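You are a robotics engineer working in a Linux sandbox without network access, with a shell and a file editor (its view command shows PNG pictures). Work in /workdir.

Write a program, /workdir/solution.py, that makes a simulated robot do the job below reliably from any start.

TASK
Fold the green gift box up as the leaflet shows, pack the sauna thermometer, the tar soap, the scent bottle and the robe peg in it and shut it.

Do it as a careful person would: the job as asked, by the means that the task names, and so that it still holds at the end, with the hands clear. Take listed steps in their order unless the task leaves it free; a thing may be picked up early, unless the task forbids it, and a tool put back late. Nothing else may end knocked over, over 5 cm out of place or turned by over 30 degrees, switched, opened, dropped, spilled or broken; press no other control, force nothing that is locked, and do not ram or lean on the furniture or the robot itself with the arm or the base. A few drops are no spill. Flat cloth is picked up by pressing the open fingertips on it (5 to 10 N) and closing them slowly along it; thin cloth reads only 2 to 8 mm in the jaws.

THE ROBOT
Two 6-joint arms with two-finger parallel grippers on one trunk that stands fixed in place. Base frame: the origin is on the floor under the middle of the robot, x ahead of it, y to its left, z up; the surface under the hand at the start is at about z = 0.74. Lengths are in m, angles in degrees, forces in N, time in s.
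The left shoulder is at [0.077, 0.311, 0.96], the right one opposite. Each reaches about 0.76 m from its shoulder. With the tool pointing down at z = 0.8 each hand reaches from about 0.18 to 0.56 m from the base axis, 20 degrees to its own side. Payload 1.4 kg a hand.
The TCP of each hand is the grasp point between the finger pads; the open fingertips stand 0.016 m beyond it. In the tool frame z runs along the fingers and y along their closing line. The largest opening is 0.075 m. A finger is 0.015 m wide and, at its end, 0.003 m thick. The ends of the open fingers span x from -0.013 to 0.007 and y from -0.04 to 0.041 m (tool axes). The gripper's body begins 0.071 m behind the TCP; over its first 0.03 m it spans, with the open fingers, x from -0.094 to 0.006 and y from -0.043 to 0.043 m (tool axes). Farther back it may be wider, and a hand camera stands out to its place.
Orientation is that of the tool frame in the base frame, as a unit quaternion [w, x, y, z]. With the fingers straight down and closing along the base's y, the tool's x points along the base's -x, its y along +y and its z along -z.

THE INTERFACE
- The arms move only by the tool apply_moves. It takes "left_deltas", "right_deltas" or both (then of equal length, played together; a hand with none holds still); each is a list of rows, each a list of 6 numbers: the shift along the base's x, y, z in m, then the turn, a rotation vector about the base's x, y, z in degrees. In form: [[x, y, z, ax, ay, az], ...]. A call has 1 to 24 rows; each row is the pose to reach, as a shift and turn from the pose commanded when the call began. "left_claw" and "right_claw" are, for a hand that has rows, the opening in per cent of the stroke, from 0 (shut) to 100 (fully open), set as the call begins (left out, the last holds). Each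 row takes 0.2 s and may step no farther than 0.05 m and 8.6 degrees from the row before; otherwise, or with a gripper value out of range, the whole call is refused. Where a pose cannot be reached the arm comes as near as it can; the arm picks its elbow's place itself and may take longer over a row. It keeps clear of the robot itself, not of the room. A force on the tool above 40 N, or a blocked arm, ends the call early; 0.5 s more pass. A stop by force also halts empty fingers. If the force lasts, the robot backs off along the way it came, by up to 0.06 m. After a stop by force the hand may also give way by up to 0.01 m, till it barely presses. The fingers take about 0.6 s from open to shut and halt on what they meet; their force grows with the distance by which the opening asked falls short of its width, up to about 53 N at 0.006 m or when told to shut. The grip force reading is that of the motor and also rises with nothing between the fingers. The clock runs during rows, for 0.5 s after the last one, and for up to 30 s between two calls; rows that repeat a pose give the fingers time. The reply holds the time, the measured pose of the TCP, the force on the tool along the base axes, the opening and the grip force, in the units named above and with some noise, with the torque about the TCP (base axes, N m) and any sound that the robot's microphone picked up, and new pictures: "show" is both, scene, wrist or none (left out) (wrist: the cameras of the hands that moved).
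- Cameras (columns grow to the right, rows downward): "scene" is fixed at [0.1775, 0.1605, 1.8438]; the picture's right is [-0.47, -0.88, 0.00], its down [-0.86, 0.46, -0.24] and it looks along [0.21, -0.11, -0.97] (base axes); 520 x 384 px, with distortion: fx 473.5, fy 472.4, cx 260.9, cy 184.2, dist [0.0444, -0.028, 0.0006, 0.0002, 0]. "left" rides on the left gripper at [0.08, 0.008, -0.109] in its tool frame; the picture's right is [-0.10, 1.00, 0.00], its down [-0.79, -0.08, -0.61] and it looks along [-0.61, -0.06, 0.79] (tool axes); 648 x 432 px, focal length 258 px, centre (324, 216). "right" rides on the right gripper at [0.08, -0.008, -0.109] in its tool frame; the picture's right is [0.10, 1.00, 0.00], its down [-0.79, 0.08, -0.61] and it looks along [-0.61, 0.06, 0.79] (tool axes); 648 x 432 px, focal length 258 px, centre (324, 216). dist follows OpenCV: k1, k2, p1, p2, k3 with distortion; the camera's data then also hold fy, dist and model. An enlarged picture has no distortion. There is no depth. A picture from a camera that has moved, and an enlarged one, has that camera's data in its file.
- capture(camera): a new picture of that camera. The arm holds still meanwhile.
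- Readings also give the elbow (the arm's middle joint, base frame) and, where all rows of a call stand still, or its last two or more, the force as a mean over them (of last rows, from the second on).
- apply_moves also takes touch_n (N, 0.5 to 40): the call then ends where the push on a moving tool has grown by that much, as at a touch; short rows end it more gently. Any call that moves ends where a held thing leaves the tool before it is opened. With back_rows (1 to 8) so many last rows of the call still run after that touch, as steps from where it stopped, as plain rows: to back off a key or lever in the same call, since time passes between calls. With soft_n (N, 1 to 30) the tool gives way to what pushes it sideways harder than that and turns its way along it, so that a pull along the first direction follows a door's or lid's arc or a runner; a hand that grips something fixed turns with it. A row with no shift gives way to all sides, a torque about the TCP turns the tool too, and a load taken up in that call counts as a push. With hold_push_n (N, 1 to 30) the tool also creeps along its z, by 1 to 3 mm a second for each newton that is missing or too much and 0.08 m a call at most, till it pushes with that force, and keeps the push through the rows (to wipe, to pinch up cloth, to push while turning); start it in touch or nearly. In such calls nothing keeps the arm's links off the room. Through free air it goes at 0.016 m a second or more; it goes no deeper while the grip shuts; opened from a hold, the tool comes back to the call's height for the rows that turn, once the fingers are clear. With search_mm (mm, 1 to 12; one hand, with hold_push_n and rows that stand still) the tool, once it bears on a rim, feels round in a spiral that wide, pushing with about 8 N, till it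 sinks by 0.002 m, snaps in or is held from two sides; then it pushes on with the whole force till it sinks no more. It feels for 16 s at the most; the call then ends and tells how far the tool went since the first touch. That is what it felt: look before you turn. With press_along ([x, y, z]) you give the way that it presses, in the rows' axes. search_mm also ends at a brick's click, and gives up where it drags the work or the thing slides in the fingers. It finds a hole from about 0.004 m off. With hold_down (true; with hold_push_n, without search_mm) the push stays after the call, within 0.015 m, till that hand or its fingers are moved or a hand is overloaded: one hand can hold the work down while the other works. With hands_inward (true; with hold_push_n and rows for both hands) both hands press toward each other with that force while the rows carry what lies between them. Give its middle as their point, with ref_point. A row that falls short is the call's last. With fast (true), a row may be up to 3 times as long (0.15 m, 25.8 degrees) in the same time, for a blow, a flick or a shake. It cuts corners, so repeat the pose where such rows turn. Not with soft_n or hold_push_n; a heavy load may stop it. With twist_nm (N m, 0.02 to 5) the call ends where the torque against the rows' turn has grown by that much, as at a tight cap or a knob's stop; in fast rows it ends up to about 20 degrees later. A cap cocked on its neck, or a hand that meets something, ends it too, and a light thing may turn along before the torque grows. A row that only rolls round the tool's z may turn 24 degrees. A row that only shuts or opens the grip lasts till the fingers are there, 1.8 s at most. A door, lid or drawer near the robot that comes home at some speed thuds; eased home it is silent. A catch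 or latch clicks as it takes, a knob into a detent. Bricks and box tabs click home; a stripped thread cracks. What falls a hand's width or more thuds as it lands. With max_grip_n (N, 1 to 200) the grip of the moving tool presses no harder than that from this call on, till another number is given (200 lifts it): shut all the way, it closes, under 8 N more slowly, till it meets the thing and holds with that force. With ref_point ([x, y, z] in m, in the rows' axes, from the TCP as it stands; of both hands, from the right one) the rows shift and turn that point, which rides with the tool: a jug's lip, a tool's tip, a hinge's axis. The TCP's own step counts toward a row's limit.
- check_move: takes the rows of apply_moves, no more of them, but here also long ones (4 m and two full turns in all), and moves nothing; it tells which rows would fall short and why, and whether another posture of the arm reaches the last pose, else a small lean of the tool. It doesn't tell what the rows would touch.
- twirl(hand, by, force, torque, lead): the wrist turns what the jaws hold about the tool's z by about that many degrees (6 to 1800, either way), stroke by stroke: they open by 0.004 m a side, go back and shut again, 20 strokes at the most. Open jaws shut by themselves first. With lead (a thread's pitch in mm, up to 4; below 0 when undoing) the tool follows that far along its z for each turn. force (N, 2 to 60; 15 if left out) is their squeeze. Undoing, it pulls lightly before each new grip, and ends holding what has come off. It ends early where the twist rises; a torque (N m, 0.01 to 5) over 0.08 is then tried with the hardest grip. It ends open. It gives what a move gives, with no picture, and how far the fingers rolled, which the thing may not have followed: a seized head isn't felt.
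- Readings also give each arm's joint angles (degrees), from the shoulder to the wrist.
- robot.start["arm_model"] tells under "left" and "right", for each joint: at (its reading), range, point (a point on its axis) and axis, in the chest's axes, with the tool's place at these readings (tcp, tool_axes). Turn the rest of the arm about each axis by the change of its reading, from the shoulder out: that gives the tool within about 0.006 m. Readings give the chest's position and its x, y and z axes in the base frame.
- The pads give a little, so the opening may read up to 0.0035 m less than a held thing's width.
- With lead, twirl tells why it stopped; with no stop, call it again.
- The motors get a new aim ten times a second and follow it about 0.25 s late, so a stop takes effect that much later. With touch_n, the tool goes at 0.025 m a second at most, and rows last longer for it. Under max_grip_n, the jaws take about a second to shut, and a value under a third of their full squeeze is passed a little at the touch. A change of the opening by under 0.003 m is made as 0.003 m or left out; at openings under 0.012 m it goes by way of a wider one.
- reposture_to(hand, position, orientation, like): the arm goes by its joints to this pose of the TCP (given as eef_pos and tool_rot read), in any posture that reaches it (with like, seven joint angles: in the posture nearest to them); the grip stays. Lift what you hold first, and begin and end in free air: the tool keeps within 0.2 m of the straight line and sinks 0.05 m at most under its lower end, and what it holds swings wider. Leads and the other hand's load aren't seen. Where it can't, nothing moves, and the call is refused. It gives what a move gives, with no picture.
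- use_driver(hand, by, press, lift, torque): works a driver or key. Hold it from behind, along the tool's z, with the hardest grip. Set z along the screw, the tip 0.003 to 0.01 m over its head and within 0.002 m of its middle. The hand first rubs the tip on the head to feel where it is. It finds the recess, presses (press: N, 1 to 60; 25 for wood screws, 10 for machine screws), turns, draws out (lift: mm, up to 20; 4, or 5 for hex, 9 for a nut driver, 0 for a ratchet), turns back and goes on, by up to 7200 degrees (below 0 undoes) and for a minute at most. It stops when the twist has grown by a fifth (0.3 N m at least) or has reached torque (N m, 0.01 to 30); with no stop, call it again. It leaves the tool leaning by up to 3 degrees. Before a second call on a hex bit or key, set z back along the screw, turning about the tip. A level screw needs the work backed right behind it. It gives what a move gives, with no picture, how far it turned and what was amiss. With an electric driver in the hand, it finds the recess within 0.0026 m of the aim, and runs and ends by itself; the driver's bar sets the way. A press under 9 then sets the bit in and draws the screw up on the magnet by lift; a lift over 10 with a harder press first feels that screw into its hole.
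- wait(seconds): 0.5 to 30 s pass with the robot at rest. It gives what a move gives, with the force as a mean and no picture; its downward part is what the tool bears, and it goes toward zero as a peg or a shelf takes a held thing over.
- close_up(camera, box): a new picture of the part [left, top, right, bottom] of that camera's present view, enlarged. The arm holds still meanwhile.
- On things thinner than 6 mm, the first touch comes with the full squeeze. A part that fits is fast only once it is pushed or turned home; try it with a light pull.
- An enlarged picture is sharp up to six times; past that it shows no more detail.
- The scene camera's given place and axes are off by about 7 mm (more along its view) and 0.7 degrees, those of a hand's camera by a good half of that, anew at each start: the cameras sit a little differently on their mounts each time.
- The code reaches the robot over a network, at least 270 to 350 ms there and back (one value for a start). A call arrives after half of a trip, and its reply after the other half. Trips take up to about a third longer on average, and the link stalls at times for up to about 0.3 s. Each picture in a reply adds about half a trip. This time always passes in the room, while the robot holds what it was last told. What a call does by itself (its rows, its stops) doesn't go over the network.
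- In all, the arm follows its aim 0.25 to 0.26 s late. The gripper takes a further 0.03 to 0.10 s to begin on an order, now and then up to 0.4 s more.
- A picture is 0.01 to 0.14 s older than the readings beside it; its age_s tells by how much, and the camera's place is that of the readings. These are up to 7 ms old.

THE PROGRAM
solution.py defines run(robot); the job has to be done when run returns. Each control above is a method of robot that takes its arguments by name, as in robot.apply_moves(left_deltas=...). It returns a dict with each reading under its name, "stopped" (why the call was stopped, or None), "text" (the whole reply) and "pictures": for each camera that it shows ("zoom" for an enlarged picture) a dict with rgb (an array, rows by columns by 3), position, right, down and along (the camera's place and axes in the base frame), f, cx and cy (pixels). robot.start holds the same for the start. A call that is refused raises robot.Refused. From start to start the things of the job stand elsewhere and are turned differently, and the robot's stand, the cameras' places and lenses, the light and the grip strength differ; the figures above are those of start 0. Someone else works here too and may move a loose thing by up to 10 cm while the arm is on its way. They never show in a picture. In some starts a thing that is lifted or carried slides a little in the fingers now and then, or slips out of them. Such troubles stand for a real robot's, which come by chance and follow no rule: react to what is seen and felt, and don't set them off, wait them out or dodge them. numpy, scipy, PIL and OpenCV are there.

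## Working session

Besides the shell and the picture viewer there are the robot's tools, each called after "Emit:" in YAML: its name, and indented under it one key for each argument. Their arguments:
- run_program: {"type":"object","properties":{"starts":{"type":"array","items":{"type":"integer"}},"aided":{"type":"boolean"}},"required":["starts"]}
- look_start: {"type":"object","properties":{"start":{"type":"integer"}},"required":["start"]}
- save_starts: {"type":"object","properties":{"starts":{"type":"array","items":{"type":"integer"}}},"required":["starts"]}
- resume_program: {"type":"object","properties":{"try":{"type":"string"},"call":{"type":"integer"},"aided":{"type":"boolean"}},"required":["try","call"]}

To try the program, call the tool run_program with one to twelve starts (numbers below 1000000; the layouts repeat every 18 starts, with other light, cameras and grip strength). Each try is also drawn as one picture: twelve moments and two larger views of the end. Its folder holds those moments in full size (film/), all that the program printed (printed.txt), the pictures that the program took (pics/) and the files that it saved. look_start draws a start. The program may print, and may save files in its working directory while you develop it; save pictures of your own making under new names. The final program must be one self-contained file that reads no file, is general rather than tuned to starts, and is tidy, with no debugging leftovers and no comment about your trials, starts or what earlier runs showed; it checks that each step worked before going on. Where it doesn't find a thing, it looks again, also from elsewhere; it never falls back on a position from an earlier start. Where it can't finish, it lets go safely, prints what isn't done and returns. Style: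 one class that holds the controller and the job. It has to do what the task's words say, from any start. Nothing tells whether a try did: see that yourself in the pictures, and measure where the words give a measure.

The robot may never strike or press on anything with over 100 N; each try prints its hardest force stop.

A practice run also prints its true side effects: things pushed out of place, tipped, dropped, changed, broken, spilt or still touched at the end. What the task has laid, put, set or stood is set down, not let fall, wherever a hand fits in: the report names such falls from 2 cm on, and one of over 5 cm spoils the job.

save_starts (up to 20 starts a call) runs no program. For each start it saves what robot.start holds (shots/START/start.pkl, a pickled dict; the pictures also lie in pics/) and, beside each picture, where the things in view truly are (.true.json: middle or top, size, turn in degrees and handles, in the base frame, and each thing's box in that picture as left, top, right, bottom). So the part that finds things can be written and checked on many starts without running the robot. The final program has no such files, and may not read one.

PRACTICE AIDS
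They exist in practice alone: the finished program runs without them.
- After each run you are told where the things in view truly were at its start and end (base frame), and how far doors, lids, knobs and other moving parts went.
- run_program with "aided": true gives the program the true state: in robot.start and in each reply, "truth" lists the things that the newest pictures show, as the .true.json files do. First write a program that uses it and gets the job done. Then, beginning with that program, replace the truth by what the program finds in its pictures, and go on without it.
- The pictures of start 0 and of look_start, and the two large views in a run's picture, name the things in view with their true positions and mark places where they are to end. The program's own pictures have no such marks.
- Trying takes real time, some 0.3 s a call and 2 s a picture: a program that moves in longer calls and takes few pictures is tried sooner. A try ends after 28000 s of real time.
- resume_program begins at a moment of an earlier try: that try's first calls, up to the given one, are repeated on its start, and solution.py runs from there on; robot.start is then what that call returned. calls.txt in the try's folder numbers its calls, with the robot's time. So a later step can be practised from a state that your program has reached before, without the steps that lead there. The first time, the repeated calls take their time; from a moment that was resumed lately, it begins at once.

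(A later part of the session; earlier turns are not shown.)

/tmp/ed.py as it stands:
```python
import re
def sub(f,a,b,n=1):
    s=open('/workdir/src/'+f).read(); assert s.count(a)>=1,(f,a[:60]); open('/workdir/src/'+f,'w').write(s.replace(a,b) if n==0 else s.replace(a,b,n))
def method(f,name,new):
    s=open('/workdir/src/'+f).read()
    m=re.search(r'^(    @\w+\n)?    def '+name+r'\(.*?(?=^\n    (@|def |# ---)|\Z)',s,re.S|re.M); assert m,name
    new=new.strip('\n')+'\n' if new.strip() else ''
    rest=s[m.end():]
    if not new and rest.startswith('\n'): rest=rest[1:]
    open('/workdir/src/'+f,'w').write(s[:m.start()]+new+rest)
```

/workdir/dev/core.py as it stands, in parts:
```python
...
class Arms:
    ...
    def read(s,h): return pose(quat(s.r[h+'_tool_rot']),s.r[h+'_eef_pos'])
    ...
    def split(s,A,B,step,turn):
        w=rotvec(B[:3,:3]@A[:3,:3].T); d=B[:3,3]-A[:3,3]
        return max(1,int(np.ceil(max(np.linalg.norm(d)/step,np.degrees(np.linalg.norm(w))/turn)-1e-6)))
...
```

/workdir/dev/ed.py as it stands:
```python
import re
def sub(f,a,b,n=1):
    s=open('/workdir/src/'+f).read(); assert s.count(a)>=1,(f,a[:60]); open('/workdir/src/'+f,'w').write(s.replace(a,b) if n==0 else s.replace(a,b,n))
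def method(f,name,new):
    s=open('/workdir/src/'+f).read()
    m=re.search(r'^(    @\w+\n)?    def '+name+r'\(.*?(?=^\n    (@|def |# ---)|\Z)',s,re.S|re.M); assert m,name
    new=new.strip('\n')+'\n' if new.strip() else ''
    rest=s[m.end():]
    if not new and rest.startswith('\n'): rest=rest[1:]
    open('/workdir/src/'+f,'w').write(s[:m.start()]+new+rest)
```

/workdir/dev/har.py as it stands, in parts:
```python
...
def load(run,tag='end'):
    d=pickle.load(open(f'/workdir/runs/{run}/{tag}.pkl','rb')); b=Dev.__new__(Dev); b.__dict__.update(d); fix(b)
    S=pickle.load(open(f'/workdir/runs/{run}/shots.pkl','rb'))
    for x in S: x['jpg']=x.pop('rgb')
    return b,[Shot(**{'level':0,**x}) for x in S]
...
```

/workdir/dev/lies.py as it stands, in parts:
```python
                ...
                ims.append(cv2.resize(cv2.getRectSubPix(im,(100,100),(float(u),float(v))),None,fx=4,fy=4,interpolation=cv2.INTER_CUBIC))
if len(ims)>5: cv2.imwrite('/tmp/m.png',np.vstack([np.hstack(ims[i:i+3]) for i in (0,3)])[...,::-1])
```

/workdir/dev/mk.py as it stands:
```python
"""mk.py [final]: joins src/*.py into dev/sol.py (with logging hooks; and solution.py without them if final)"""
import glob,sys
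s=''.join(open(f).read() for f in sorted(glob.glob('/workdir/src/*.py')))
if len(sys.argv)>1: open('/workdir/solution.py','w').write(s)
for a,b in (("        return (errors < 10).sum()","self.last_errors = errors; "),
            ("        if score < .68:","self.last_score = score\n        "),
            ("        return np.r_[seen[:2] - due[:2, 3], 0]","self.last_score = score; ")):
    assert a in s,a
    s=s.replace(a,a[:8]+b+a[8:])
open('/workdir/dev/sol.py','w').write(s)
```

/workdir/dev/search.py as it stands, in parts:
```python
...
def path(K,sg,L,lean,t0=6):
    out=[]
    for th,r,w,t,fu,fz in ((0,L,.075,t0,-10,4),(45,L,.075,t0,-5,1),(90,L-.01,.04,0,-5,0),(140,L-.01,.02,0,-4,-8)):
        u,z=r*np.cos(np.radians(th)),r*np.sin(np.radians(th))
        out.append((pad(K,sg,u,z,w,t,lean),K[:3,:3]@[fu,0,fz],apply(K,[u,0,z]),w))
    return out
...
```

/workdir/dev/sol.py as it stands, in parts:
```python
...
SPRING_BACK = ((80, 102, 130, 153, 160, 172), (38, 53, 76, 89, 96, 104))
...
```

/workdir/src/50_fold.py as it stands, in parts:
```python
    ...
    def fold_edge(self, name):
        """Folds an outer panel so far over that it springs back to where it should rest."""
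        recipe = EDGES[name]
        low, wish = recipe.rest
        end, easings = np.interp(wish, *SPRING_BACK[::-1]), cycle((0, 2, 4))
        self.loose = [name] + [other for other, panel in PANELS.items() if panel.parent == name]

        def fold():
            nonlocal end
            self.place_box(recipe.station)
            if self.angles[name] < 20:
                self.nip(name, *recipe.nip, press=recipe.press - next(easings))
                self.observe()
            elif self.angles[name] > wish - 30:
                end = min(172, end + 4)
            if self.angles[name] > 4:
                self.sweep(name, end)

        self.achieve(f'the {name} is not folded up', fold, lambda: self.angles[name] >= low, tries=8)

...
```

```bash
cd /workdir; python3 - <<'E'
import sys; sys.path.insert(0,'/workdir/dev')
from ed import *
sub('50_fold.py',"end, easings = np.interp(wish, *SPRING_BACK[::-1]), cycle((0, 2, 4))","end, presses = np.interp(wish, *SPRING_BACK[::-1]), cycle(recipe.press + np.array([0, -2, 2]))")
sub('50_fold.py',"press=recipe.press - next(easings)","press=next(presses)")
E
python3 dev/mk.py; cat > tools/st <<'E'
#!/usr/bin/env python3
"""st RUN.. : calls per step, outliers starred"""
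import re,glob,sys,numpy as np
def steps(f):
    m=[(int(a),b) for a,b in re.findall(r'^\[(\d+) \d+s\] MARK s(\d+)',open(f).read(),re.M)]
    o=np.full(19,-1); last=0
    for n,s in m: o[int(s)]=n-last; last=n
    return o
ref=np.array([steps(f) for p in ('124','127','129','130','134') for f in glob.glob(f'/workdir/runs/{p}_*/log.txt')])
med=np.array([np.median(c[c>=0]) for c in ref.T])
print('median    ',' '.join(f'{m:4.0f}' for m in med))
for p in sys.argv[1:]:
    for f in sorted(glob.glob(f'/workdir/runs/{p}_*/log.txt')):
        o=steps(f); print(f.split('/')[3].replace('start','')[:10].ljust(10),' '.join(f'{v:3d}'+('*' if v>m*1.5+18 else ' ') for v,m in zip(o,med)))
E
chmod +x tools/st; tools/st 134
```

```text
median       64   45    3   40   36   43   41   61   36   35   23   10   21   20   19   20   34    4    1
134_344     64   46    3   40   35   43   41  128*  36   35   23   10   20   19   19   23   34    4    1 
134_345     66   60    3   42   72   53   51   61   35   35   23   10   19   20   44   19   34    4    1 
134_346     64   45    4   49   35   56   41   65   35   35   23   10   19   19   19   19   34    4    1 
134_347     64   30    3   40   35   43   41   61   36   35   23   10   19   20   19   19   34    4    1 
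134_348     66   45    3   32   35   43   41  109   35   48   23   10   19   19   19   19   34    4    1 
134_349     64   60    3   40   35   43   41   61   36   35   23   10   19   19   19   19   34    4    1 
134_350     65   60    4   32   36   43   41   61   36   35   23   10   19   19   19   19   34    4    1 
134_351     64   45    3   40   36   43   41   61   36   59   33   10   39   19   19   19   34    4    1 
134_352     62   30    3   32   36   43   41   61   36   35   23   10   20   19   19   37   34    4    1 
134_353     62   49    4   40   36   43   41   61   36   35   23   10   19   20   19   19   34    4    1 
```

Emit:
run_program:
  starts: [354,355,356,357,358,359,360,361,363,366]

```text
start 354: the program ran to its end; ended at 1337 s after 557 calls; force stops 0; side effects: none; picture: runs/135_start354/film.png
truly, at the start (base frame, m): green gift box middle [0.404, 0.191, 0.741], turned -172.0 degrees; sauna thermometer middle [0.599, 0.398, 0.752], turned 109.0 degrees; green gift box inside top [0.404, 0.189, 0.743], turned -172.0 degrees; tar soap middle [0.409, 0.433, 0.752], turned -102.0 degrees; scent bottle middle [0.44, -0.223, 0.752], turned 104.0 degrees; robe peg middle [0.558, -0.327, 0.755], turned 171.0 degrees; green gift box wall top middle [0.386, 0.323, 0.741], turned to -0.0 degrees (shut 90.0, open 0.0); green gift box right lid wing middle [0.318, -0.033, 0.741], turned to 0.0 degrees (shut 90.0, open 0.0); green gift box front wall middle [0.39, 0.295, 0.741], turned to -0.0 degrees (shut 90.0, open 0.0); green gift box inner wall middle [0.383, 0.349, 0.741], turned to -0.0 degrees (shut 90.0, open 0.0); green gift box right front ear middle [0.265, 0.28, 0.741], turned to -0.0 degrees (shut 90.0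, open 0.0); green gift box right back ear middle [0.294, 0.069, 0.741], turned to 0.0 degrees (shut 90.0, open 0.0); green gift box left front ear middle [0.514, 0.314, 0.741], turned to -0.0 degrees (shut 90.0, open 0.0); green gift box lid middle [0.432, -0.014, 0.741], turned to 0.0 degrees (shut 90.0, open 0.0); green gift box right side middle [0.28, 0.174, 0.741], turned to 0.0 degrees (shut 90.0, open 0.0); green gift box lid flap middle [0.445, -0.109, 0.741], turned to 0.0 degrees (shut 90.0, open 0.0)
truly, at the end (base frame, m): green gift box wall top middle [0.371, 0.079, 0.79], turned to 90.0 degrees (shut 90.0, open 0.0); green gift box front wall middle [0.371, 0.082, 0.766], turned to 89.5 degrees (shut 90.0, open 0.0); green gift box back wall middle [0.368, -0.082, 0.766], turned to 87.5 degrees (shut 90.0, open 0.0); green gift box inner wall middle [0.371, 0.076, 0.766], turned to 90.5 degrees (shut 90.0, open 0.0); green gift box lid flap middle [0.37, 0.071, 0.765], turned to 84.0 degrees (shut 90.0, open 0.0); green gift box lid middle [0.369, -0.006, 0.787], turned to 94.2 degrees (shut 90.0, open 0.0)
truly, parts that move: green gift box wall top turns from 90 (shut) to 0 (open) degrees: -0 at the start, -0.3 to 95.9 on the way, 90 at the end; green gift box right lid wing turns from 90 (shut) to 0 (open) degrees: 0 at the start, 0 to 162.6 on the way, 93.6 at the end; green gift box front wall turns from 90 (shut) to 0 (open) degrees: -0 at the start, -0.2 to 90.6 on the way, 89.5 at the end; green gift box inner wall turns from 90 (shut) to 0 (open) degrees: -0 at the start, -0.3 to 109.2 on the way, 90.5 at the end; green gift box right front ear turns from 90 (shut) to 0 (open) degrees: -0 at the start, -72.7 to 164.6 on the way, 89.6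 at the end; green gift box right back ear turns from 90 (shut) to 0 (open) degrees: 0 at the start, -72.6 to 160 on the way, 89.5 at the end; green gift box left front ear turns from 90 (shut) to 0 (open) degrees: -0 at the start, -63.8 to 158.6 on the way, 89.6 at the end; green gift box lid turns from 90 (shut) to 0 (open) degrees: 0 at the start, -0.3 to 94.9 on the way, 94.2 at the end

start 355: the program ran to its end; ended at 1338 s after 569 calls; force stops 0; side effects: none; picture: runs/135_start355/film.png
truly, at the start (base frame, m): green gift box middle [0.316, -0.011, 0.741], turned 172.0 degrees; sauna thermometer middle [0.388, 0.331, 0.752], turned 103.0 degrees; green gift box inside top [0.316, -0.013, 0.743], turned 172.0 degrees; tar soap middle [0.252, 0.268, 0.752], turned -169.0 degrees; scent bottle middle [0.36, -0.403, 0.752], turned -164.0 degrees; robe peg middle [0.615, -0.389, 0.755], turned 8.0 degrees; green gift box front wall middle [0.332, 0.093, 0.741], turned to -0.0 degrees (shut 90.0, open 0.0); green gift box wall top middle [0.335, 0.12, 0.741], turned to -0.0 degrees (shut 90.0, open 0.0); green gift box inner wall middle [0.339, 0.147, 0.741], turned to -0.0 degrees (shut 90.0, open 0.0); green gift box right front ear middle [0.208, 0.113, 0.741], turned to -0.0 degrees (shut 90.0, open 0.0); green gift box left front ear middle [0.456, 0.077, 0.741], turned to -0.0 degrees (shut 90.0, open 0.0); green gift box lid middle [0.287, -0.216, 0.741], turned to 0.0 degrees (shut 90.0, open 0.0); green gift box back wall middle [0.301, -0.116, 0.741], turned to -0.0 degrees (shut 90.0, open 0.0); green gift box right side middle [0.192, 0.006, 0.741], turned to 0.0 degrees (shut 90.0, open 0.0); green gift box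 left side middle [0.441, -0.029, 0.741], turned to 0.0 degrees (shut 90.0, open 0.0); green gift box right lid wing middle [0.172, -0.202, 0.741], turned to 0.0 degrees (shut 90.0, open 0.0)
truly, at the end (base frame, m): green gift box middle [0.348, 0.004, 0.741], turned -179.0 degrees; green gift box inside top [0.348, 0.003, 0.743], turned -179.0 degrees; green gift box wall top middle [0.347, 0.083, 0.79], turned to 88.8 degrees (shut 90.0, open 0.0); green gift box front wall middle [0.347, 0.086, 0.766], turned to 89.4 degrees (shut 90.0, open 0.0); green gift box back wall middle [0.349, -0.078, 0.766], turned to 87.5 degrees (shut 90.0, open 0.0); green gift box inner wall middle [0.347, 0.079, 0.766], turned to 90.7 degrees (shut 90.0, open 0.0); green gift box lid flap middle [0.347, 0.075, 0.765], turned to 85.0 degrees (shut 90.0, open 0.0); green gift box lid middle [0.348, -0.003, 0.787], turned to 94.2 degrees (shut 90.0, open 0.0)
truly, parts that move: green gift box front wall turns from 90 (shut) to 0 (open) degrees: -0 at the start, -0.7 to 90.6 on the way, 89.4 at the end; green gift box wall top turns from 90 (shut) to 0 (open) degrees: -0 at the start, -0.3 to 97.5 on the way, 88.8 at the end; green gift box inner wall turns from 90 (shut) to 0 (open) degrees: -0 at the start, -0 to 110.7 on the way, 90.7 at the end; green gift box right front ear turns from 90 (shut) to 0 (open) degrees: -0 at the start, -78 to 160.4 on the way, 89.6 at the end; green gift box left front ear turns from 90 (shut) to 0 (open) degrees: -0 at the start, -74.8 to 164.1 on the way, 89.6 at the end; green gift box lid turns from 90 (shut) to 0 (open) degrees: 0 at the start, -0.5 to 94.9 on the way, 94.2 at the end; green gift box back wall turns from 90 (shut) to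 0 (open) degrees: -0 at the start, -1.4 to 90.6 on the way, 87.5 at the end; green gift box right side turns from 90 (shut) to 0 (open) degrees: 0 at the start, 0 to 160.7 on the way, 91.4 at the end

start 356: the program ran to its end; ended at 1172 s after 496 calls; force stops 2, the hardest at 40 N; side effects: none; picture: runs/135_start356/film.png
truly, at the start (base frame, m): green gift box middle [0.365, -0.029, 0.741], turned -174.0 degrees; sauna thermometer middle [0.694, 0.162, 0.752], turned 120.0 degrees; green gift box inside top [0.365, -0.031, 0.743], turned -174.0 degrees; tar soap middle [0.257, 0.306, 0.752], turned -16.0 degrees; scent bottle middle [0.486, -0.429, 0.752], turned 154.0 degrees; robe peg middle [0.285, -0.439, 0.755], turned 101.0 degrees; green gift box front wall middle [0.354, 0.076, 0.742], turned to 0.0 degrees (shut 90.0, open 0.0); green gift box wall top middle [0.351, 0.103, 0.742], turned to 0.0 degrees (shut 90.0, open 0.0); green gift box inner wall middle [0.348, 0.13, 0.742], turned to 0.0 degrees (shut 90.0, open 0.0); green gift box right front ear middle [0.229, 0.064, 0.742], turned to 0.0 degrees (shut 90.0, open 0.0); green gift box right back ear middle [0.251, -0.147, 0.741], turned to 0.0 degrees (shut 90.0, open 0.0); green gift box right side middle [0.24, -0.042, 0.741], turned to 0.0 degrees (shut 90.0, open 0.0); green gift box left front ear middle [0.478, 0.091, 0.742], turned to -0.0 degrees (shut 90.0, open 0.0); green gift box back wall middle [0.376, -0.134, 0.741], turned to 0.0 degrees (shut 90.0, open 0.0); green gift box right lid wing middle [0.272, -0.25, 0.741], turned to 0.0 degrees (shut 90.0, open 0.0); green gift box lid middle [0.386, -0.234, 0.742], turned to -0.0 degrees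 (shut 90.0, open 0.0)
truly, at the end (base frame, m): green gift box middle [0.35, -0.002, 0.741], turned 179.0 degrees; sauna thermometer middle [0.755, 0.203, 0.752], turned 105.0 degrees; green gift box inside top [0.35, -0.004, 0.743], turned 179.0 degrees; tar soap middle [0.328, 0.415, 0.752], turned 24.0 degrees; scent bottle middle [0.486, -0.429, 0.752], turned 154.0 degrees; robe peg middle [0.285, -0.439, 0.755], turned 101.0 degrees; green gift box wall top middle [0.351, 0.076, 0.79], turned to 85.6 degrees (shut 90.0, open 0.0); green gift box inner wall middle [0.351, 0.073, 0.766], turned to 93.5 degrees (shut 90.0, open 0.0); green gift box front wall middle [0.351, 0.08, 0.766], turned to 89.4 degrees (shut 90.0, open 0.0); green gift box lid flap middle [0.346, -0.295, 0.758], turned to 57.3 degrees (shut 90.0, open 0.0); green gift box lid middle [0.347, -0.208, 0.742], turned to -0.0 degrees (shut 90.0, open 0.0); green gift box right side middle [0.249, -0.001, 0.766], turned to 91.5 degrees (shut 90.0, open 0.0); green gift box left side middle [0.45, -0.003, 0.766], turned to 91.5 degrees (shut 90.0, open 0.0); green gift box right lid wing middle [0.252, -0.21, 0.76], turned to 95.5 degrees (shut 90.0, open 0.0); green gift box left lid wing middle [0.442, -0.213, 0.76], turned to 96.3 degrees (shut 90.0, open 0.0); green gift box right back ear middle [0.275, -0.079, 0.765], turned to 91.7 degrees (shut 90.0, open 0.0)
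truly, parts that move: green gift box front wall turns from 90 (shut) to 0 (open) degrees: 0 at the start, -1.4 to 90.6 on the way, 89.4 at the end; green gift box wall top turns from 90 (shut) to 0 (open) degrees: 0 at the start, -0.2 to 97.9 on the way, 85.6 at the end; green gift box inner wall turns from 90 (shut) to 0 (open) degrees: 0 at the start, 0 to 109.7 on the way, 93.5 at the end; green gift box right front ear turns from 90 (shut) to 0 (open) degrees: 0 at the start, -76.8 to 160.7 on the way, 89.6 at the end; green gift box right back ear turns from 90 (shut) to 0 (open) degrees: 0 at the start, -76.8 to 163 on the way, 91.7 at the end; green gift box right side turns from 90 (shut) to 0 (open) degrees: 0 at the start, 0 to 160.3 on the way, 91.5 at the end; green gift box left front ear turns from 90 (shut) to 0 (open) degrees: -0 at the start, -75.2 to 162.3 on the way, 89.6 at the end; green gift box back wall turns from 90 (shut) to 0 (open) degrees: 0 at the start, -1.4 to 0.3 on the way, 0 at the end
sol.Unfinished: the sauna thermometer lies out of reach

start 357: the program ran to its end; ended at 1352 s after 578 calls; force stops 0; side effects: none; picture: runs/135_start357/film.png
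truly, at the start (base frame, m): green gift box middle [0.414, 0.114, 0.741], turned 165.0 degrees; sauna thermometer middle [0.652, 0.414, 0.752], turned 158.0 degrees; green gift box inside top [0.413, 0.112, 0.743], turned 165.0 degrees; tar soap middle [0.616, 0.229, 0.752], turned 102.0 degrees; scent bottle middle [0.525, -0.254, 0.752], turned 172.0 degrees; robe peg middle [0.484, -0.328, 0.755], turned 115.0 degrees; green gift box right front ear middle [0.321, 0.25, 0.741], turned to -0.0 degrees (shut 90.0, open 0.0); green gift box right side middle [0.293, 0.146, 0.741], turned to 0.0 degrees (shut 90.0, open 0.0); green gift box front wall middle [0.441, 0.216, 0.741], turned to -0.0 degrees (shut 90.0, open 0.0); green gift box wall top middle [0.449, 0.242, 0.741], turned to -0.0 degrees (shut 90.0, open 0.0); green gift box inner wall middle [0.455, 0.268, 0.741], turned to -0.0 degrees (shut 90.0, open 0.0); green gift box right lid wing middle [0.248, -0.059, 0.741], turned to 0.0 degrees (shut 90.0, open 0.0); green gift box right back ear middle [0.265, 0.045, 0.741], turned to 0.0 degrees (shut 90.0, open 0.0); green gift box lid middle [0.36, -0.086, 0.741], turned to 0.0 degrees (shut 90.0, open 0.0); green gift box lid flap middle [0.335, -0.178, 0.741], turned to 0.0 degrees (shut 90.0, open 0.0); green gift box back wall middle [0.386, 0.012, 0.741], turned to -0.0 degrees (shut 90.0, open 0.0)
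truly, at the end (base frame, m): green gift box middle [0.358, 0.006, 0.741], turned -179.0 degrees; green gift box inside top [0.358, 0.004, 0.743], turned -179.0 degrees; green gift box wall top middle [0.356, 0.084, 0.79], turned to 89.2 degrees (shut 90.0, open 0.0); green gift box front wall middle [0.356, 0.087, 0.766], turned to 89.5 degrees (shut 90.0, open 0.0); green gift box back wall middle [0.36, -0.077, 0.766], turned to 87.5 degrees (shut 90.0, open 0.0); green gift box inner wall middle [0.356, 0.081, 0.766], turned to 91.1 degrees (shut 90.0, open 0.0); green gift box lid flap middle [0.356, 0.076, 0.765], turned to 84.2 degrees (shut 90.0, open 0.0); green gift box left back ear middle [0.434, -0.071, 0.765], turned to 89.4 degrees (shut 90.0, open 0.0); green gift box lid middle [0.358, -0.001, 0.787], turned to 94.2 degrees (shut 90.0, open 0.0)
truly, parts that move: green gift box right front ear turns from 90 (shut) to 0 (open) degrees: -0 at the start, -76.1 to 162 on the way, 89.6 at the end; green gift box right side turns from 90 (shut) to 0 (open) degrees: 0 at the start, 0 to 160.1 on the way, 91.5 at the end; green gift box front wall turns from 90 (shut) to 0 (open) degrees: -0 at the start, -1 to 90.6 on the way, 89.5 at the end; green gift box wall top turns from 90 (shut) to 0 (open) degrees: -0 at the start, -0.3 to 97.1 on the way, 89.2 at the end; green gift box inner wall turns from 90 (shut) to 0 (open) degrees: -0 at the start, -0.2 to 110.1 on the way, 91.1 at the end; green gift box right lid wing turns from 90 (shut) to 0 (open) degrees: 0 at the start, 0 to 164.1 on the way, 94.4 at the end; green gift box right back ear turns from 90 (shut) to 0 (open) degrees: 0 at the start, -76.1 to 160.2 on the way, 89.5 at the end; green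 gift box lid turns from 90 (shut) to 0 (open) degrees: 0 at the start, -0.4 to 94.9 on the way, 94.2 at the end

start 358: the program ran to its end; ended at 1320 s after 550 calls; force stops 0; side effects: none; picture: runs/135_start358/film.png
truly, at the start (base frame, m): green gift box middle [0.424, -0.039, 0.741], turned 161.0 degrees; sauna thermometer middle [0.564, 0.272, 0.752], turned 8.0 degrees; green gift box inside top [0.424, -0.041, 0.743], turned 161.0 degrees; tar soap middle [0.442, 0.314, 0.752], turned -45.0 degrees; scent bottle middle [0.527, -0.314, 0.752], turned -89.0 degrees; robe peg middle [0.3, -0.457, 0.755], turned -117.0 degrees; green gift box right front ear middle [0.339, 0.103, 0.741], turned to -0.0 degrees (shut 90.0, open 0.0); green gift box lid middle [0.359, -0.234, 0.741], turned to 0.0 degrees (shut 90.0, open 0.0); green gift box back wall middle [0.39, -0.139, 0.741], turned to -0.0 degrees (shut 90.0, open 0.0); green gift box right lid wing middle [0.248, -0.201, 0.741], turned to 0.0 degrees (shut 90.0, open 0.0); green gift box right side middle [0.305, 0.001, 0.741], turned to 0.0 degrees (shut 90.0, open 0.0); green gift box right back ear middle [0.272, -0.099, 0.741], turned to 0.0 degrees (shut 90.0, open 0.0); green gift box lid flap middle [0.328, -0.326, 0.741], turned to 0.0 degrees (shut 90.0, open 0.0); green gift box left lid wing middle [0.467, -0.274, 0.741], turned to 0.0 degrees (shut 90.0, open 0.0); green gift box front wall middle [0.458, 0.061, 0.741], turned to -0.0 degrees (shut 90.0, open 0.0); green gift box wall top middle [0.466, 0.087, 0.741], turned to -0.0 degrees (shut 90.0, open 0.0)
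truly, at the end (base frame, m): green gift box middle [0.369, 0.008, 0.741], turned -180.0 degrees; green gift box wall top middle [0.369, 0.086, 0.789], turned to 94.5 degrees (shut 90.0, open 0.0); green gift box front wall middle [0.369, 0.09, 0.766], turned to 89.4 degrees (shut 90.0, open 0.0); green gift box inner wall middle [0.369, 0.082, 0.765], turned to 84.6 degrees (shut 90.0, open 0.0); green gift box back wall middle [0.369, -0.075, 0.766], turned to 87.5 degrees (shut 90.0, open 0.0); green gift box lid flap middle [0.369, 0.078, 0.763], turned to 84.8 degrees (shut 90.0, open 0.0)
truly, parts that move: green gift box right front ear turns from 90 (shut) to 0 (open) degrees: -0 at the start, -76.9 to 160.1 on the way, 89.6 at the end; green gift box lid turns from 90 (shut) to 0 (open) degrees: 0 at the start, -0.3 to 94.9 on the way, 94.8 at the end; green gift box back wall turns from 90 (shut) to 0 (open) degrees: -0 at the start, -1.4 to 90.5 on the way, 87.5 at the end; green gift box right lid wing turns from 90 (shut) to 0 (open) degrees: 0 at the start, 0 to 162 on the way, 92.9 at the end; green gift box right side turns from 90 (shut) to 0 (open) degrees: 0 at the start, 0 to 160.4 on the way, 90.1 at the end; green gift box right back ear turns from 90 (shut) to 0 (open) degrees: 0 at the start, -76.9 to 161.8 on the way, 89.4 at the end; green gift box lid flap turns from 90 (shut) to 0 (open) degrees: 0 at the start, 0 to 114.9 on the way, 84.8 at the end; green gift box left lid wing turns from 90 (shut) to 0 (open) degrees: 0 at the start, 0 to 165.1 on the way, 95.2 at the end

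start 359: the program ran to its end; ended at 1490 s after 591 calls; force stops 0; side effects: none; picture: runs/135_start359/film.png
truly, at the start (base frame, m): green gift box middle [0.257, 0.26, 0.741], turned -121.0 degrees; sauna thermometer middle [0.057, 0.525, 0.752], turned 85.0 degrees; green gift box inside top [0.258, 0.259, 0.743], turned -121.0 degrees; tar soap middle [0.196, 0.553, 0.752], turned -100.0 degrees; scent bottle middle [0.358, -0.057, 0.752], turned 43.0 degrees; robe peg middle [0.501, -0.034, 0.755], turned 138.0 degrees; green gift box right back ear middle [0.283, 0.099, 0.741], turned to 0.0 degrees (shut 90.0, open 0.0); green gift box right lid wing middle [0.378, 0.054, 0.741], turned to 0.0 degrees (shut 90.0, open 0.0); green gift box right side middle [0.193, 0.152, 0.741], turned to 0.0 degrees (shut 90.0, open 0.0); green gift box left side middle [0.321, 0.368, 0.741], turned to 0.0 degrees (shut 90.0, open 0.0); green gift box back wall middle [0.348, 0.206, 0.741], turned to -0.0 degrees (shut 90.0, open 0.0); green gift box lid middle [0.434, 0.155, 0.741], turned to 0.0 degrees (shut 90.0, open 0.0); green gift box left back ear middle [0.411, 0.314, 0.741], turned to 0.0 degrees (shut 90.0, open 0.0); green gift box front wall middle [0.166, 0.314, 0.741], turned to -0.0 degrees (shut 90.0, open 0.0); green gift box left front ear middle [0.229, 0.423, 0.741], turned to -0.0 degrees (shut 90.0, open 0.0); green gift box wall top middle [0.143, 0.328, 0.741], turned to -0.0 degrees (shut 90.0, open 0.0)
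truly, at the end (base frame, m): green gift box middle [0.343, 0.0, 0.741], turned 180.0 degrees; leaflet middle [0.483, 0.5, 0.873], turned -47.0 degrees; green gift box wall top middle [0.343, 0.078, 0.79], turned to 89.7 degrees (shut 90.0, open 0.0); green gift box front wall middle [0.343, 0.082, 0.766], turned to 89.5 degrees (shut 90.0, open 0.0); green gift box back wall middle [0.343, -0.083, 0.766], turned to 87.5 degrees (shut 90.0, open 0.0); green gift box inner wall middle [0.343, 0.075, 0.766], turned to 90.5 degrees (shut 90.0, open 0.0); green gift box lid flap middle [0.343, 0.071, 0.767], turned to 84.8 degrees (shut 90.0, open 0.0); green gift box left back ear middle [0.417, -0.079, 0.765], turned to 89.5 degrees (shut 90.0, open 0.0); green gift box lid middle [0.343, -0.007, 0.788], turned to 93.7 degrees (shut 90.0, open 0.0)
truly, parts that move: green gift box right back ear turns from 90 (shut) to 0 (open) degrees: 0 at the start, -77.8 to 164.8 on the way, 89.4 at the end; green gift box right lid wing turns from 90 (shut) to 0 (open) degrees: 0 at the start, 0 to 168.7 on the way, 97 at the end; green gift box right side turns from 90 (shut) to 0 (open) degrees: 0 at the start, 0 to 160.6 on the way, 90.1 at the end; green gift box left side turns from 90 (shut) to 0 (open) degrees: 0 at the start, 0 to 159.9 on the way, 91.4 at the end; green gift box back wall turns from 90 (shut) to 0 (open) degrees: -0 at the start, -1.5 to 90.6 on the way, 87.5 at the end; green gift box lid turns from 90 (shut) to 0 (open) degrees: 0 at the start, -0.4 to 94.9 on the way, 93.7 at the end; green gift box left back ear turns from 90 (shut) to 0 (open) degrees: 0 at the start, -75 to 161.8 on the way, 89.5 at the end; green gift box front wall turns from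 90 (shut) to 0 (open) degrees: -0 at the start, -1.1 to 90.6 on the way, 89.5 at the end

start 360: the program ran to its end; ended at 1332 s after 560 calls; force stops 0; side effects: none; picture: runs/135_start360/film.png
truly, at the start (base frame, m): green gift box middle [0.347, 0.009, 0.741], turned -166.0 degrees; sauna thermometer middle [0.52, 0.206, 0.752], turned 115.0 degrees; green gift box inside top [0.348, 0.008, 0.743], turned -166.0 degrees; tar soap middle [0.466, 0.365, 0.752], turned -55.0 degrees; scent bottle middle [0.255, -0.38, 0.752], turned -120.0 degrees; robe peg middle [0.385, -0.379, 0.755], turned 104.0 degrees; green gift box right back ear middle [0.25, -0.123, 0.741], turned to 0.0 degrees (shut 90.0, open 0.0); green gift box right lid wing middle [0.285, -0.222, 0.741], turned to 0.0 degrees (shut 90.0, open 0.0); green gift box back wall middle [0.372, -0.094, 0.741], turned to -0.0 degrees (shut 90.0, open 0.0); green gift box lid middle [0.396, -0.191, 0.741], turned to 0.0 degrees (shut 90.0, open 0.0); green gift box right side middle [0.225, -0.021, 0.741], turned to 0.0 degrees (shut 90.0, open 0.0); green gift box lid flap middle [0.419, -0.284, 0.741], turned to 0.0 degrees (shut 90.0, open 0.0); green gift box left lid wing middle [0.509, -0.167, 0.741], turned to 0.0 degrees (shut 90.0, open 0.0); green gift box left back ear middle [0.494, -0.063, 0.741], turned to 0.0 degrees (shut 90.0, open 0.0); green gift box left side middle [0.469, 0.039, 0.741], turned to 0.0 degrees (shut 90.0, open 0.0); green gift box right front ear middle [0.2, 0.084, 0.741], turned to -0.0 degrees (shut 90.0, open 0.0)
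truly, at the end (base frame, m): green gift box middle [0.353, 0.01, 0.741], turned -179.0 degrees; green gift box inside top [0.353, 0.008, 0.743], turned -179.0 degrees; green gift box wall top middle [0.352, 0.088, 0.789], turned to 94.7 degrees (shut 90.0, open 0.0); green gift box front wall middle [0.352, 0.092, 0.766], turned to 89.4 degrees (shut 90.0, open 0.0); green gift box inner wall middle [0.352, 0.084, 0.765], turned to 84.4 degrees (shut 90.0, open 0.0); green gift box back wall middle [0.354, -0.073, 0.766], turned to 87.5 degrees (shut 90.0, open 0.0); green gift box lid flap middle [0.352, 0.08, 0.764], turned to 85.0 degrees (shut 90.0, open 0.0)
truly, parts that move: green gift box right back ear turns from 90 (shut) to 0 (open) degrees: 0 at the start, -77.9 to 162 on the way, 89.5 at the end; green gift box right lid wing turns from 90 (shut) to 0 (open) degrees: 0 at the start, 0 to 169.8 on the way, 97.3 at the end; green gift box back wall turns from 90 (shut) to 0 (open) degrees: -0 at the start, -1.4 to 90.5 on the way, 87.5 at the end; green gift box lid turns from 90 (shut) to 0 (open) degrees: 0 at the start, -0.5 to 94.9 on the way, 94.7 at the end; green gift box right side turns from 90 (shut) to 0 (open) degrees: 0 at the start, 0 to 160.7 on the way, 91.4 at the end; green gift box lid flap turns from 90 (shut) to 0 (open) degrees: 0 at the start, 0 to 122.4 on the way, 85 at the end; green gift box left lid wing turns from 90 (shut) to 0 (open) degrees: 0 at the start, 0 to 164.4 on the way, 94.6 at the end; green gift box left back ear turns from 90 (shut) to 0 (open) degrees: 0 at the start, -75.2 to 156.2 on the way, 89.5 at the end

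start 361: the program ran to its end; ended at 1445 s after 622 calls; force stops 0; side effects: none; picture: runs/135_start361/film.png
truly, at the start (base frame, m): green gift box middle [0.334, -0.017, 0.741], turned -4.0 degrees; sauna thermometer middle [0.341, 0.368, 0.752], turned 136.0 degrees; green gift box inside top [0.334, -0.016, 0.743], turned -4.0 degrees; tar soap middle [0.502, 0.288, 0.752], turned 4.0 degrees; scent bottle middle [0.358, -0.509, 0.752], turned -128.0 degrees; robe peg middle [0.424, -0.341, 0.755], turned -98.0 degrees; green gift box back wall middle [0.34, 0.088, 0.741], turned to -0.0 degrees (shut 90.0, open 0.0); green gift box inner wall middle [0.324, -0.177, 0.741], turned to 0.0 degrees (shut 90.0, open 0.0); green gift box wall top middle [0.325, -0.15, 0.741], turned to -0.0 degrees (shut 90.0, open 0.0); green gift box lid middle [0.346, 0.189, 0.741], turned to 0.0 degrees (shut 90.0, open 0.0); green gift box front wall middle [0.327, -0.123, 0.741], turned to -0.0 degrees (shut 90.0, open 0.0); green gift box left back ear middle [0.215, 0.095, 0.741], turned to 0.0 degrees (shut 90.0, open 0.0); green gift box right front ear middle [0.452, -0.132, 0.741], turned to -0.0 degrees (shut 90.0, open 0.0); green gift box left lid wing middle [0.231, 0.199, 0.741], turned to 0.0 degrees (shut 90.0, open 0.0); green gift box right back ear middle [0.465, 0.08, 0.741], turned to 0.0 degrees (shut 90.0, open 0.0); green gift box right lid wing middle [0.462, 0.185, 0.741], turned to 0.0 degrees (shut 90.0, open 0.0)
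truly, at the end (base frame, m): green gift box middle [0.349, -0.018, 0.741], turned -2.0 degrees; green gift box inside top [0.349, -0.016, 0.743], turned -2.0 degrees; green gift box wall top middle [0.346, -0.097, 0.79], turned to 88.4 degrees (shut 90.0, open 0.0); green gift box front wall middle [0.345, -0.1, 0.766], turned to 89.5 degrees (shut 90.0, open 0.0); green gift box back wall middle [0.352, 0.064, 0.766], turned to 87.5 degrees (shut 90.0, open 0.0); green gift box inner wall middle [0.346, -0.093, 0.766], turned to 92.1 degrees (shut 90.0, open 0.0); green gift box right back ear middle [0.426, 0.057, 0.765], turned to 89.5 degrees (shut 90.0, open 0.0); green gift box lid middle [0.349, -0.011, 0.787], turned to 94.2 degrees (shut 90.0, open 0.0)
truly, parts that move: green gift box back wall turns from 90 (shut) to 0 (open) degrees: -0 at the start, -1.2 to 90.6 on the way, 87.5 at the end; green gift box inner wall turns from 90 (shut) to 0 (open) degrees: 0 at the start, -1.1 to 111 on the way, 92.1 at the end; green gift box wall top turns from 90 (shut) to 0 (open) degrees: -0 at the start, -0.3 to 98 on the way, 88.4 at the end; green gift box lid turns from 90 (shut) to 0 (open) degrees: 0 at the start, -0.5 to 94.5 on the way, 94.2 at the end; green gift box front wall turns from 90 (shut) to 0 (open) degrees: -0 at the start, -1.4 to 90.6 on the way, 89.5 at the end; green gift box left back ear turns from 90 (shut) to 0 (open) degrees: 0 at the start, -75.6 to 162.3 on the way, 89.5 at the end; green gift box right front ear turns from 90 (shut) to 0 (open) degrees: -0 at the start, -75.9 to 159.4 on the way, 89.6 at the end; green gift box left lid wing turns from 90 (shut) to 0 (open) degrees: 0 at the start, 0 to 163.2 on the way, 93.8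 at the end

start 363: the program ran to its end; ended at 2160 s after 848 calls; force stops 0; side effects: none; picture: runs/135_start363/film.png
truly, at the start (base frame, m): green gift box middle [0.283, 0.064, 0.741], turned 171.0 degrees; sauna thermometer middle [0.444, 0.355, 0.752], turned -81.0 degrees; green gift box inside top [0.283, 0.063, 0.743], turned 171.0 degrees; tar soap middle [0.264, 0.345, 0.752], turned 167.0 degrees; scent bottle middle [0.508, -0.36, 0.752], turned 28.0 degrees; robe peg middle [0.347, -0.393, 0.755], turned -178.0 degrees; green gift box front wall middle [0.299, 0.169, 0.741], turned to -0.0 degrees (shut 90.0, open 0.0); green gift box wall top middle [0.303, 0.196, 0.741], turned to -0.0 degrees (shut 90.0, open 0.0); green gift box left front ear middle [0.423, 0.152, 0.741], turned to -0.0 degrees (shut 90.0, open 0.0); green gift box inner wall middle [0.307, 0.223, 0.741], turned to -0.0 degrees (shut 90.0, open 0.0); green gift box left side middle [0.407, 0.046, 0.741], turned to 0.0 degrees (shut 90.0, open 0.0); green gift box left lid wing middle [0.366, -0.16, 0.741], turned to 0.0 degrees (shut 90.0, open 0.0); green gift box lid middle [0.252, -0.14, 0.741], turned to 0.0 degrees (shut 90.0, open 0.0); green gift box back wall middle [0.267, -0.04, 0.741], turned to -0.0 degrees (shut 90.0, open 0.0); green gift box left back ear middle [0.391, -0.058, 0.741], turned to 0.0 degrees (shut 90.0, open 0.0); green gift box right front ear middle [0.175, 0.189, 0.741], turned to -0.0 degrees (shut 90.0, open 0.0)
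truly, at the end (base frame, m): green gift box middle [0.354, -0.005, 0.741], turned 179.0 degrees; sauna thermometer middle [0.463, 0.411, 0.752], turned -164.0 degrees; green gift box inside top [0.354, -0.006, 0.743], turned 179.0 degrees; tar soap middle [0.31, 0.432, 0.752], turned -150.0 degrees; scent bottle middle [0.218, -0.557, 0.752], turned -59.0 degrees; robe peg middle [0.339, -0.501, 0.755], turned 177.0 degrees; green gift box lid flap middle [0.351, -0.298, 0.758], turned to 57.8 degrees (shut 90.0, open 0.0); green gift box right lid wing middle [0.258, -0.213, 0.76], turned to 98.6 degrees (shut 90.0, open 0.0); green gift box lid middle [0.352, -0.211, 0.742], turned to -0.1 degrees (shut 90.0, open 0.0); green gift box left lid wing middle [0.446, -0.215, 0.76], turned to 99.0 degrees (shut 90.0, open 0.0); green gift box wall top middle [0.355, 0.074, 0.79], turned to 86.3 degrees (shut 90.0, open 0.0); green gift box right back ear middle [0.28, -0.081, 0.765], turned to 91.5 degrees (shut 90.0, open 0.0); green gift box back wall middle [0.353, -0.11, 0.742], turned to 0.1 degrees (shut 90.0, open 0.0); green gift box front wall middle [0.355, 0.077, 0.766], turned to 89.4 degrees (shut 90.0, open 0.0)
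truly, parts that move: green gift box front wall turns from 90 (shut) to 0 (open) degrees: -0 at the start, -0.7 to 90.6 on the way, 89.4 at the end; green gift box wall top turns from 90 (shut) to 0 (open) degrees: -0 at the start, -0.3 to 98 on the way, 86.3 at the end; green gift box left front ear turns from 90 (shut) to 0 (open) degrees: -0 at the start, -75.8 to 162.1 on the way, 89.6 at the end; green gift box inner wall turns from 90 (shut) to 0 (open) degrees: -0 at the start, -0.7 to 112.8 on the way, 92.8 at the end; green gift box left side turns from 90 (shut) to 0 (open) degrees: 0 at the start, 0 to 160.1 on the way, 91 at the end; green gift box left lid wing turns from 90 (shut) to 0 (open) degrees: 0 at the start, 0 to 169.5 on the way, 99 at the end; green gift box lid turns from 90 (shut) to 0 (open) degrees: 0 at the start, -0.2 to 1.2 on the way, -0.1 at the end; green gift box back wall turns from 90 (shut) to 0 (open) degrees: -0 at the start, -1.5 to 0.5 on the way, 0.1 at the end
sol.Unfinished: the sauna thermometer is nowhere to be seen

start 366: the program ran to its end; ended at 1397 s after 578 calls; force stops 0; side effects: none; picture: runs/135_start366/film.png
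truly, at the start (base frame, m): green gift box middle [0.339, 0.028, 0.741], turned -161.0 degrees; sauna thermometer middle [0.472, 0.338, 0.752], turned 115.0 degrees; green gift box inside top [0.339, 0.026, 0.743], turned -161.0 degrees; tar soap middle [0.53, 0.205, 0.752], turned -64.0 degrees; scent bottle middle [0.543, -0.381, 0.752], turned 51.0 degrees; robe peg middle [0.35, -0.356, 0.755], turned -102.0 degrees; green gift box front wall middle [0.304, 0.128, 0.741], turned to -0.0 degrees (shut 90.0, open 0.0); green gift box wall top middle [0.295, 0.154, 0.741], turned to -0.0 degrees (shut 90.0, open 0.0); green gift box lid middle [0.406, -0.167, 0.741], turned to 0.0 degrees (shut 90.0, open 0.0); green gift box inner wall middle [0.286, 0.179, 0.741], turned to -0.0 degrees (shut 90.0, open 0.0); green gift box right lid wing middle [0.298, -0.208, 0.741], turned to 0.0 degrees (shut 90.0, open 0.0); green gift box back wall middle [0.373, -0.072, 0.741], turned to -0.0 degrees (shut 90.0, open 0.0); green gift box right back ear middle [0.255, -0.113, 0.741], turned to 0.0 degrees (shut 90.0, open 0.0); green gift box left front ear middle [0.422, 0.17, 0.741], turned to -0.0 degrees (shut 90.0, open 0.0); green gift box lid flap middle [0.438, -0.258, 0.741], turned to 0.0 degrees (shut 90.0, open 0.0); green gift box right front ear middle [0.185, 0.088, 0.741], turned to -0.0 degrees (shut 90.0, open 0.0)
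truly, at the end (base frame, m): green gift box middle [0.349, 0.001, 0.741], turned -179.0 degrees; green gift box inside top [0.349, -0.001, 0.743], turned -179.0 degrees; green gift box wall top middle [0.349, 0.079, 0.79], turned to 89.0 degrees (shut 90.0, open 0.0); green gift box front wall middle [0.349, 0.083, 0.766], turned to 89.5 degrees (shut 90.0, open 0.0); green gift box back wall middle [0.35, -0.082, 0.766], turned to 87.5 degrees (shut 90.0, open 0.0); green gift box inner wall middle [0.349, 0.076, 0.766], turned to 91.3 degrees (shut 90.0, open 0.0); green gift box lid flap middle [0.349, 0.071, 0.766], turned to 84.5 degrees (shut 90.0, open 0.0); green gift box left back ear middle [0.424, -0.077, 0.765], turned to 89.5 degrees (shut 90.0, open 0.0); green gift box lid middle [0.349, -0.006, 0.788], turned to 93.9 degrees (shut 90.0, open 0.0)
truly, parts that move: green gift box front wall turns from 90 (shut) to 0 (open) degrees: -0 at the start, -1.5 to 90.6 on the way, 89.5 at the end; green gift box wall top turns from 90 (shut) to 0 (open) degrees: -0 at the start, -0.2 to 97.6 on the way, 89 at the end; green gift box lid turns from 90 (shut) to 0 (open) degrees: 0 at the start, -0.4 to 94.5 on the way, 93.9 at the end; green gift box inner wall turns from 90 (shut) to 0 (open) degrees: -0 at the start, -1.1 to 109.7 on the way, 91.3 at the end; green gift box right lid wing turns from 90 (shut) to 0 (open) degrees: 0 at the start, 0 to 171.3 on the way, 98.5 at the end; green gift box back wall turns from 90 (shut) to 0 (open) degrees: -0 at the start, -1.5 to 90.5 on the way, 87.5 at the end; green gift box right back ear turns from 90 (shut) to 0 (open) degrees: 0 at the start, -78.1 to 161.7 on the way, 89.5 at the end; green gift box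 left front ear turns from 90 (shut) to 0 (open) degrees: -0 at the start, -75 to 164.6 on the way, 89.6 at the end
```

```bash
cd /workdir; tools/st 135; W=200 tools/sm 135 | sed 's/ s[0-9]*@[0-9]*//g'; echo; grep "thing\|MARK s[01]\b\|MARK s1[12]\|pull" runs/135_start356/log.txt | cut -c1-150; echo; grep "thing\|MARK s[01]\b\|MARK s1[12]\|pull" runs/135_start363/log.txt | cut -c1-150
```

```text
median       64   45    3   40   36   43   41   61   36   35   23   10   21   20   19   20   34    4    1
135_354     65   15    3   40   45   43   41   61   36   35   23   10   42   20   19   20   34    4    1 
135_355     69   45    4   32   36   43   41   61   36   35   23   10   19   20   19   37   34    4    1 
135_356     64   15    3   32   36   43   41   61   36   48   23   10   -1   -1   -1   -1   -1   -1   -1 
135_357     64   53    3   40   36   43   41   61   36   35   23   10   37   19   19   19   34    4    1 
135_358     62   45    3   40   35   43   41   61   36   35   23   10   19   20   19   19   34    4    1 
135_359     64   34    3   65   36   43   41   61   36   35   23   10   41   20   20   20   34    4    1 
135_360     64   60    3   32   36   43   41   61   36   35   23   10   20   19   19   19   34    4    1 
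135_361     88   64    4   33   35   43   41   61   49   35   23   10   38   19   20   20   34    4    1 
135_363     84  128*   3   41   64   53   51   61   35   35   23   10   -1   -1   -1   -1   -1   -1   -1 
135_366     66   45    3   40   36   43   41   85   36   35   23   10   19   19   19   19   34    4    1 
== 135_start354 end@557 
== 135_start355 end@569 
== 135_start356 end@496 
[422 985s] TROUBLE stopped in row 5 (left hand): the force on the tool passed its limit at 40 N (the readings are from after the stop) | pull:1385>send:634
[484 1148s] TROUBLE stopped in row 3 (left hand): the force on the tool passed its limit at 40 N (the readings are from after the stop) | pull:1385>send:634
sol.Unfinished: the sauna thermometer lies out of reach
== 135_start357 end@578 
== 135_start358 end@550 
== 135_start359 end@591 
== 135_start360 end@560 
== 135_start361 end@622 
[126 296s] TROUBLE stopped in row 8 (left hand): the held thing left the tool | carry:1403>travel:684>send:634
[143 331s] TROUBLE stopped in row 14 (left hand): the held thing left the tool | carry:1403>travel:684>send:634
[493 1141s] TROUBLE stopped in row 5 (left hand): the held thing left the tool | carry:1402>send:634
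== 135_start363 end@848 
[662 1674s] TROUBLE a finger has come down on the sauna thermometer | carry:1395
sol.Unfinished: the sauna thermometer is nowhere to be seen
== 135_start366 end@578 

[64 142s] thing ometer 10 0.84 
[64 142s] thing r soap 10 0.89 
[64 142s] thing bottle 10 0.88 
[64 142s] thing be peg 10 0.82 
[64 142s] MARK s0
[66 176s] thing r soap 1 0.90 
[68 180s] thing r soap 1 0.91 
[79 202s] thing r soap 1 0.90 
[79 202s] MARK s1
[412 960s] MARK s11
[414 966s] thing ometer 1 0.87 
[416 971s] thing ometer 1 0.70 
[418 976s] thing ometer 1 0.86 
[420 980s] thing ometer 1 0.71 
[421 984s] ~ pull84  l[1 2 -3]w0F7
[422 985s] TEXT ['stopped in row 5 (left hand): the force on the tool passed its limit at 40 N (the readings are from after the stop); the commanded p
[422 985s] ~ pull85  l[0 0 0]w0F4
[422 985s] TROUBLE stopped in row 5 (left hand): the force on the tool passed its limit at 40 N (the readings are from after the stop); the commanded 
[431 1003s] thing ometer 1 0.81 
[436 1015s] thing ometer 1 0.86 
[438 1020s] thing ometer 1 0.52 
[453 1044s] thing ometer 10 0.81 
[455 1071s] ~ pull84  l[0 1 -3]w0F5
[457 1078s] ~ pull85  l[1 0 1]w0F3
[459 1080s] thing ometer 1 0.47 
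[474 1104s] thing ometer 10 0.82 
[480 1138s] thing ometer 1 0.85 
[482 1143s] thing ometer 1 0.71 
[483 1146s] ~ pull84  l[4 0 -7]w0F5
[484 1148s] TEXT ['stopped in row 3 (left hand): the force on the tool passed its limit at 40 N (the readings are from after the stop); the commanded 
[484 1148s] ~ pull85  l[0 0 0]w0F1
[484 1148s] TROUBLE stopped in row 3 (left hand): the force on the tool passed its limit at 40 N (the readings are from after the stop); the commanded
[493 1165s] thing ometer 1 0.89 
    or self.plan_pull(name))
  File "/workdir/dev/sol.py", line 1369, in plan_pull

[66 155s] thing ometer 10 0.65 
[66 155s] thing r soap 10 0.89 
[66 155s] thing bottle 10 0.90 
[66 155s] thing be peg 10 0.87 
[84 214s] thing ometer 12 0.77 
[84 214s] MARK s0
[86 249s] thing r soap 1 0.92 
[88 254s] thing r soap 1 0.92 
[99 277s] thing r soap 1 0.92 
[101 282s] thing ometer 1 0.43 
[116 309s] thing ometer 10 0.64 
[134 355s] thing ometer 12 0.77 
[137 386s] thing ometer 1 0.89 
[148 411s] thing ometer 1 0.35 
[163 436s] thing ometer 10 0.64 
[181 482s] thing ometer 12 0.69 
[184 512s] thing be peg 1 0.84 
[186 516s] thing be peg 1 0.82 
[197 537s] thing be peg 1 0.83 
[199 542s] thing bottle 1 0.87 
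[201 546s] thing bottle 1 0.87 
[212 571s] thing bottle 1 0.92 
[212 571s] MARK s1
[588 1471s] MARK s11
[590 1477s] thing ometer 1 0.39 
[605 1502s] thing ometer 10 0.64 
[623 1546s] thing ometer 12 0.68 
[626 1574s] thing ometer 1 0.42 
[641 1599s] thing ometer 10 0.64 
[659 1644s] thing ometer 12 0.69 
[671 1687s] thing ometer 1 0.38 
[686 1712s] thing ometer 10 0.66 
[704 1758s] thing ometer 12 0.84 
[710 1793s] thing ometer 1 0.35 
[725 1818s] thing ometer 10 0.81 
[728 1844s] thing ometer 1 0.40 
[743 1868s] thing ometer 10 0.64 
[761 1914s] thing ometer 12 0.70 
[764 1943s] thing ometer 1 0.37 
[779 1968s] thing ometer 10 0.65 
[797 2014s] thing ometer 12 0.69 
[800 2043s] thing ometer 1 0.43 
[815 2068s] thing ometer 10 0.65 
[833 2114s] thing ometer 12 0.68 
[848 2158s] thing ometer 10 0.66 
```

```bash
cd /workdir; cat > /tmp/v.py <<'E'
import sys; sys.path.insert(0,'/workdir/dev')
from har import *
b,S=load('135_start363')
ims=[]
for n in (101,137,148,590,626,671):
    s=[s for s in S if s.n==n][0]; im=cv2.resize(s.rgb,(486,324)); cv2.putText(im,str(n),(5,20),0,.7,(255,255,0),2); ims.append(im)
print(b.arms[L].white,b.arms[R].white)
cv2.imwrite('/tmp/m.png',np.clip(np.vstack([np.hstack(ims[i:i+3]) for i in (0,3)]),0,255).astype(np.uint8)[...,::-1])
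E
OMP_NUM_THREADS=1 timeout 100 python3 /tmp/v.py
```

```text
[70.6368 64.4169 64.0146] [58.0271 56.128  57.0306]
```

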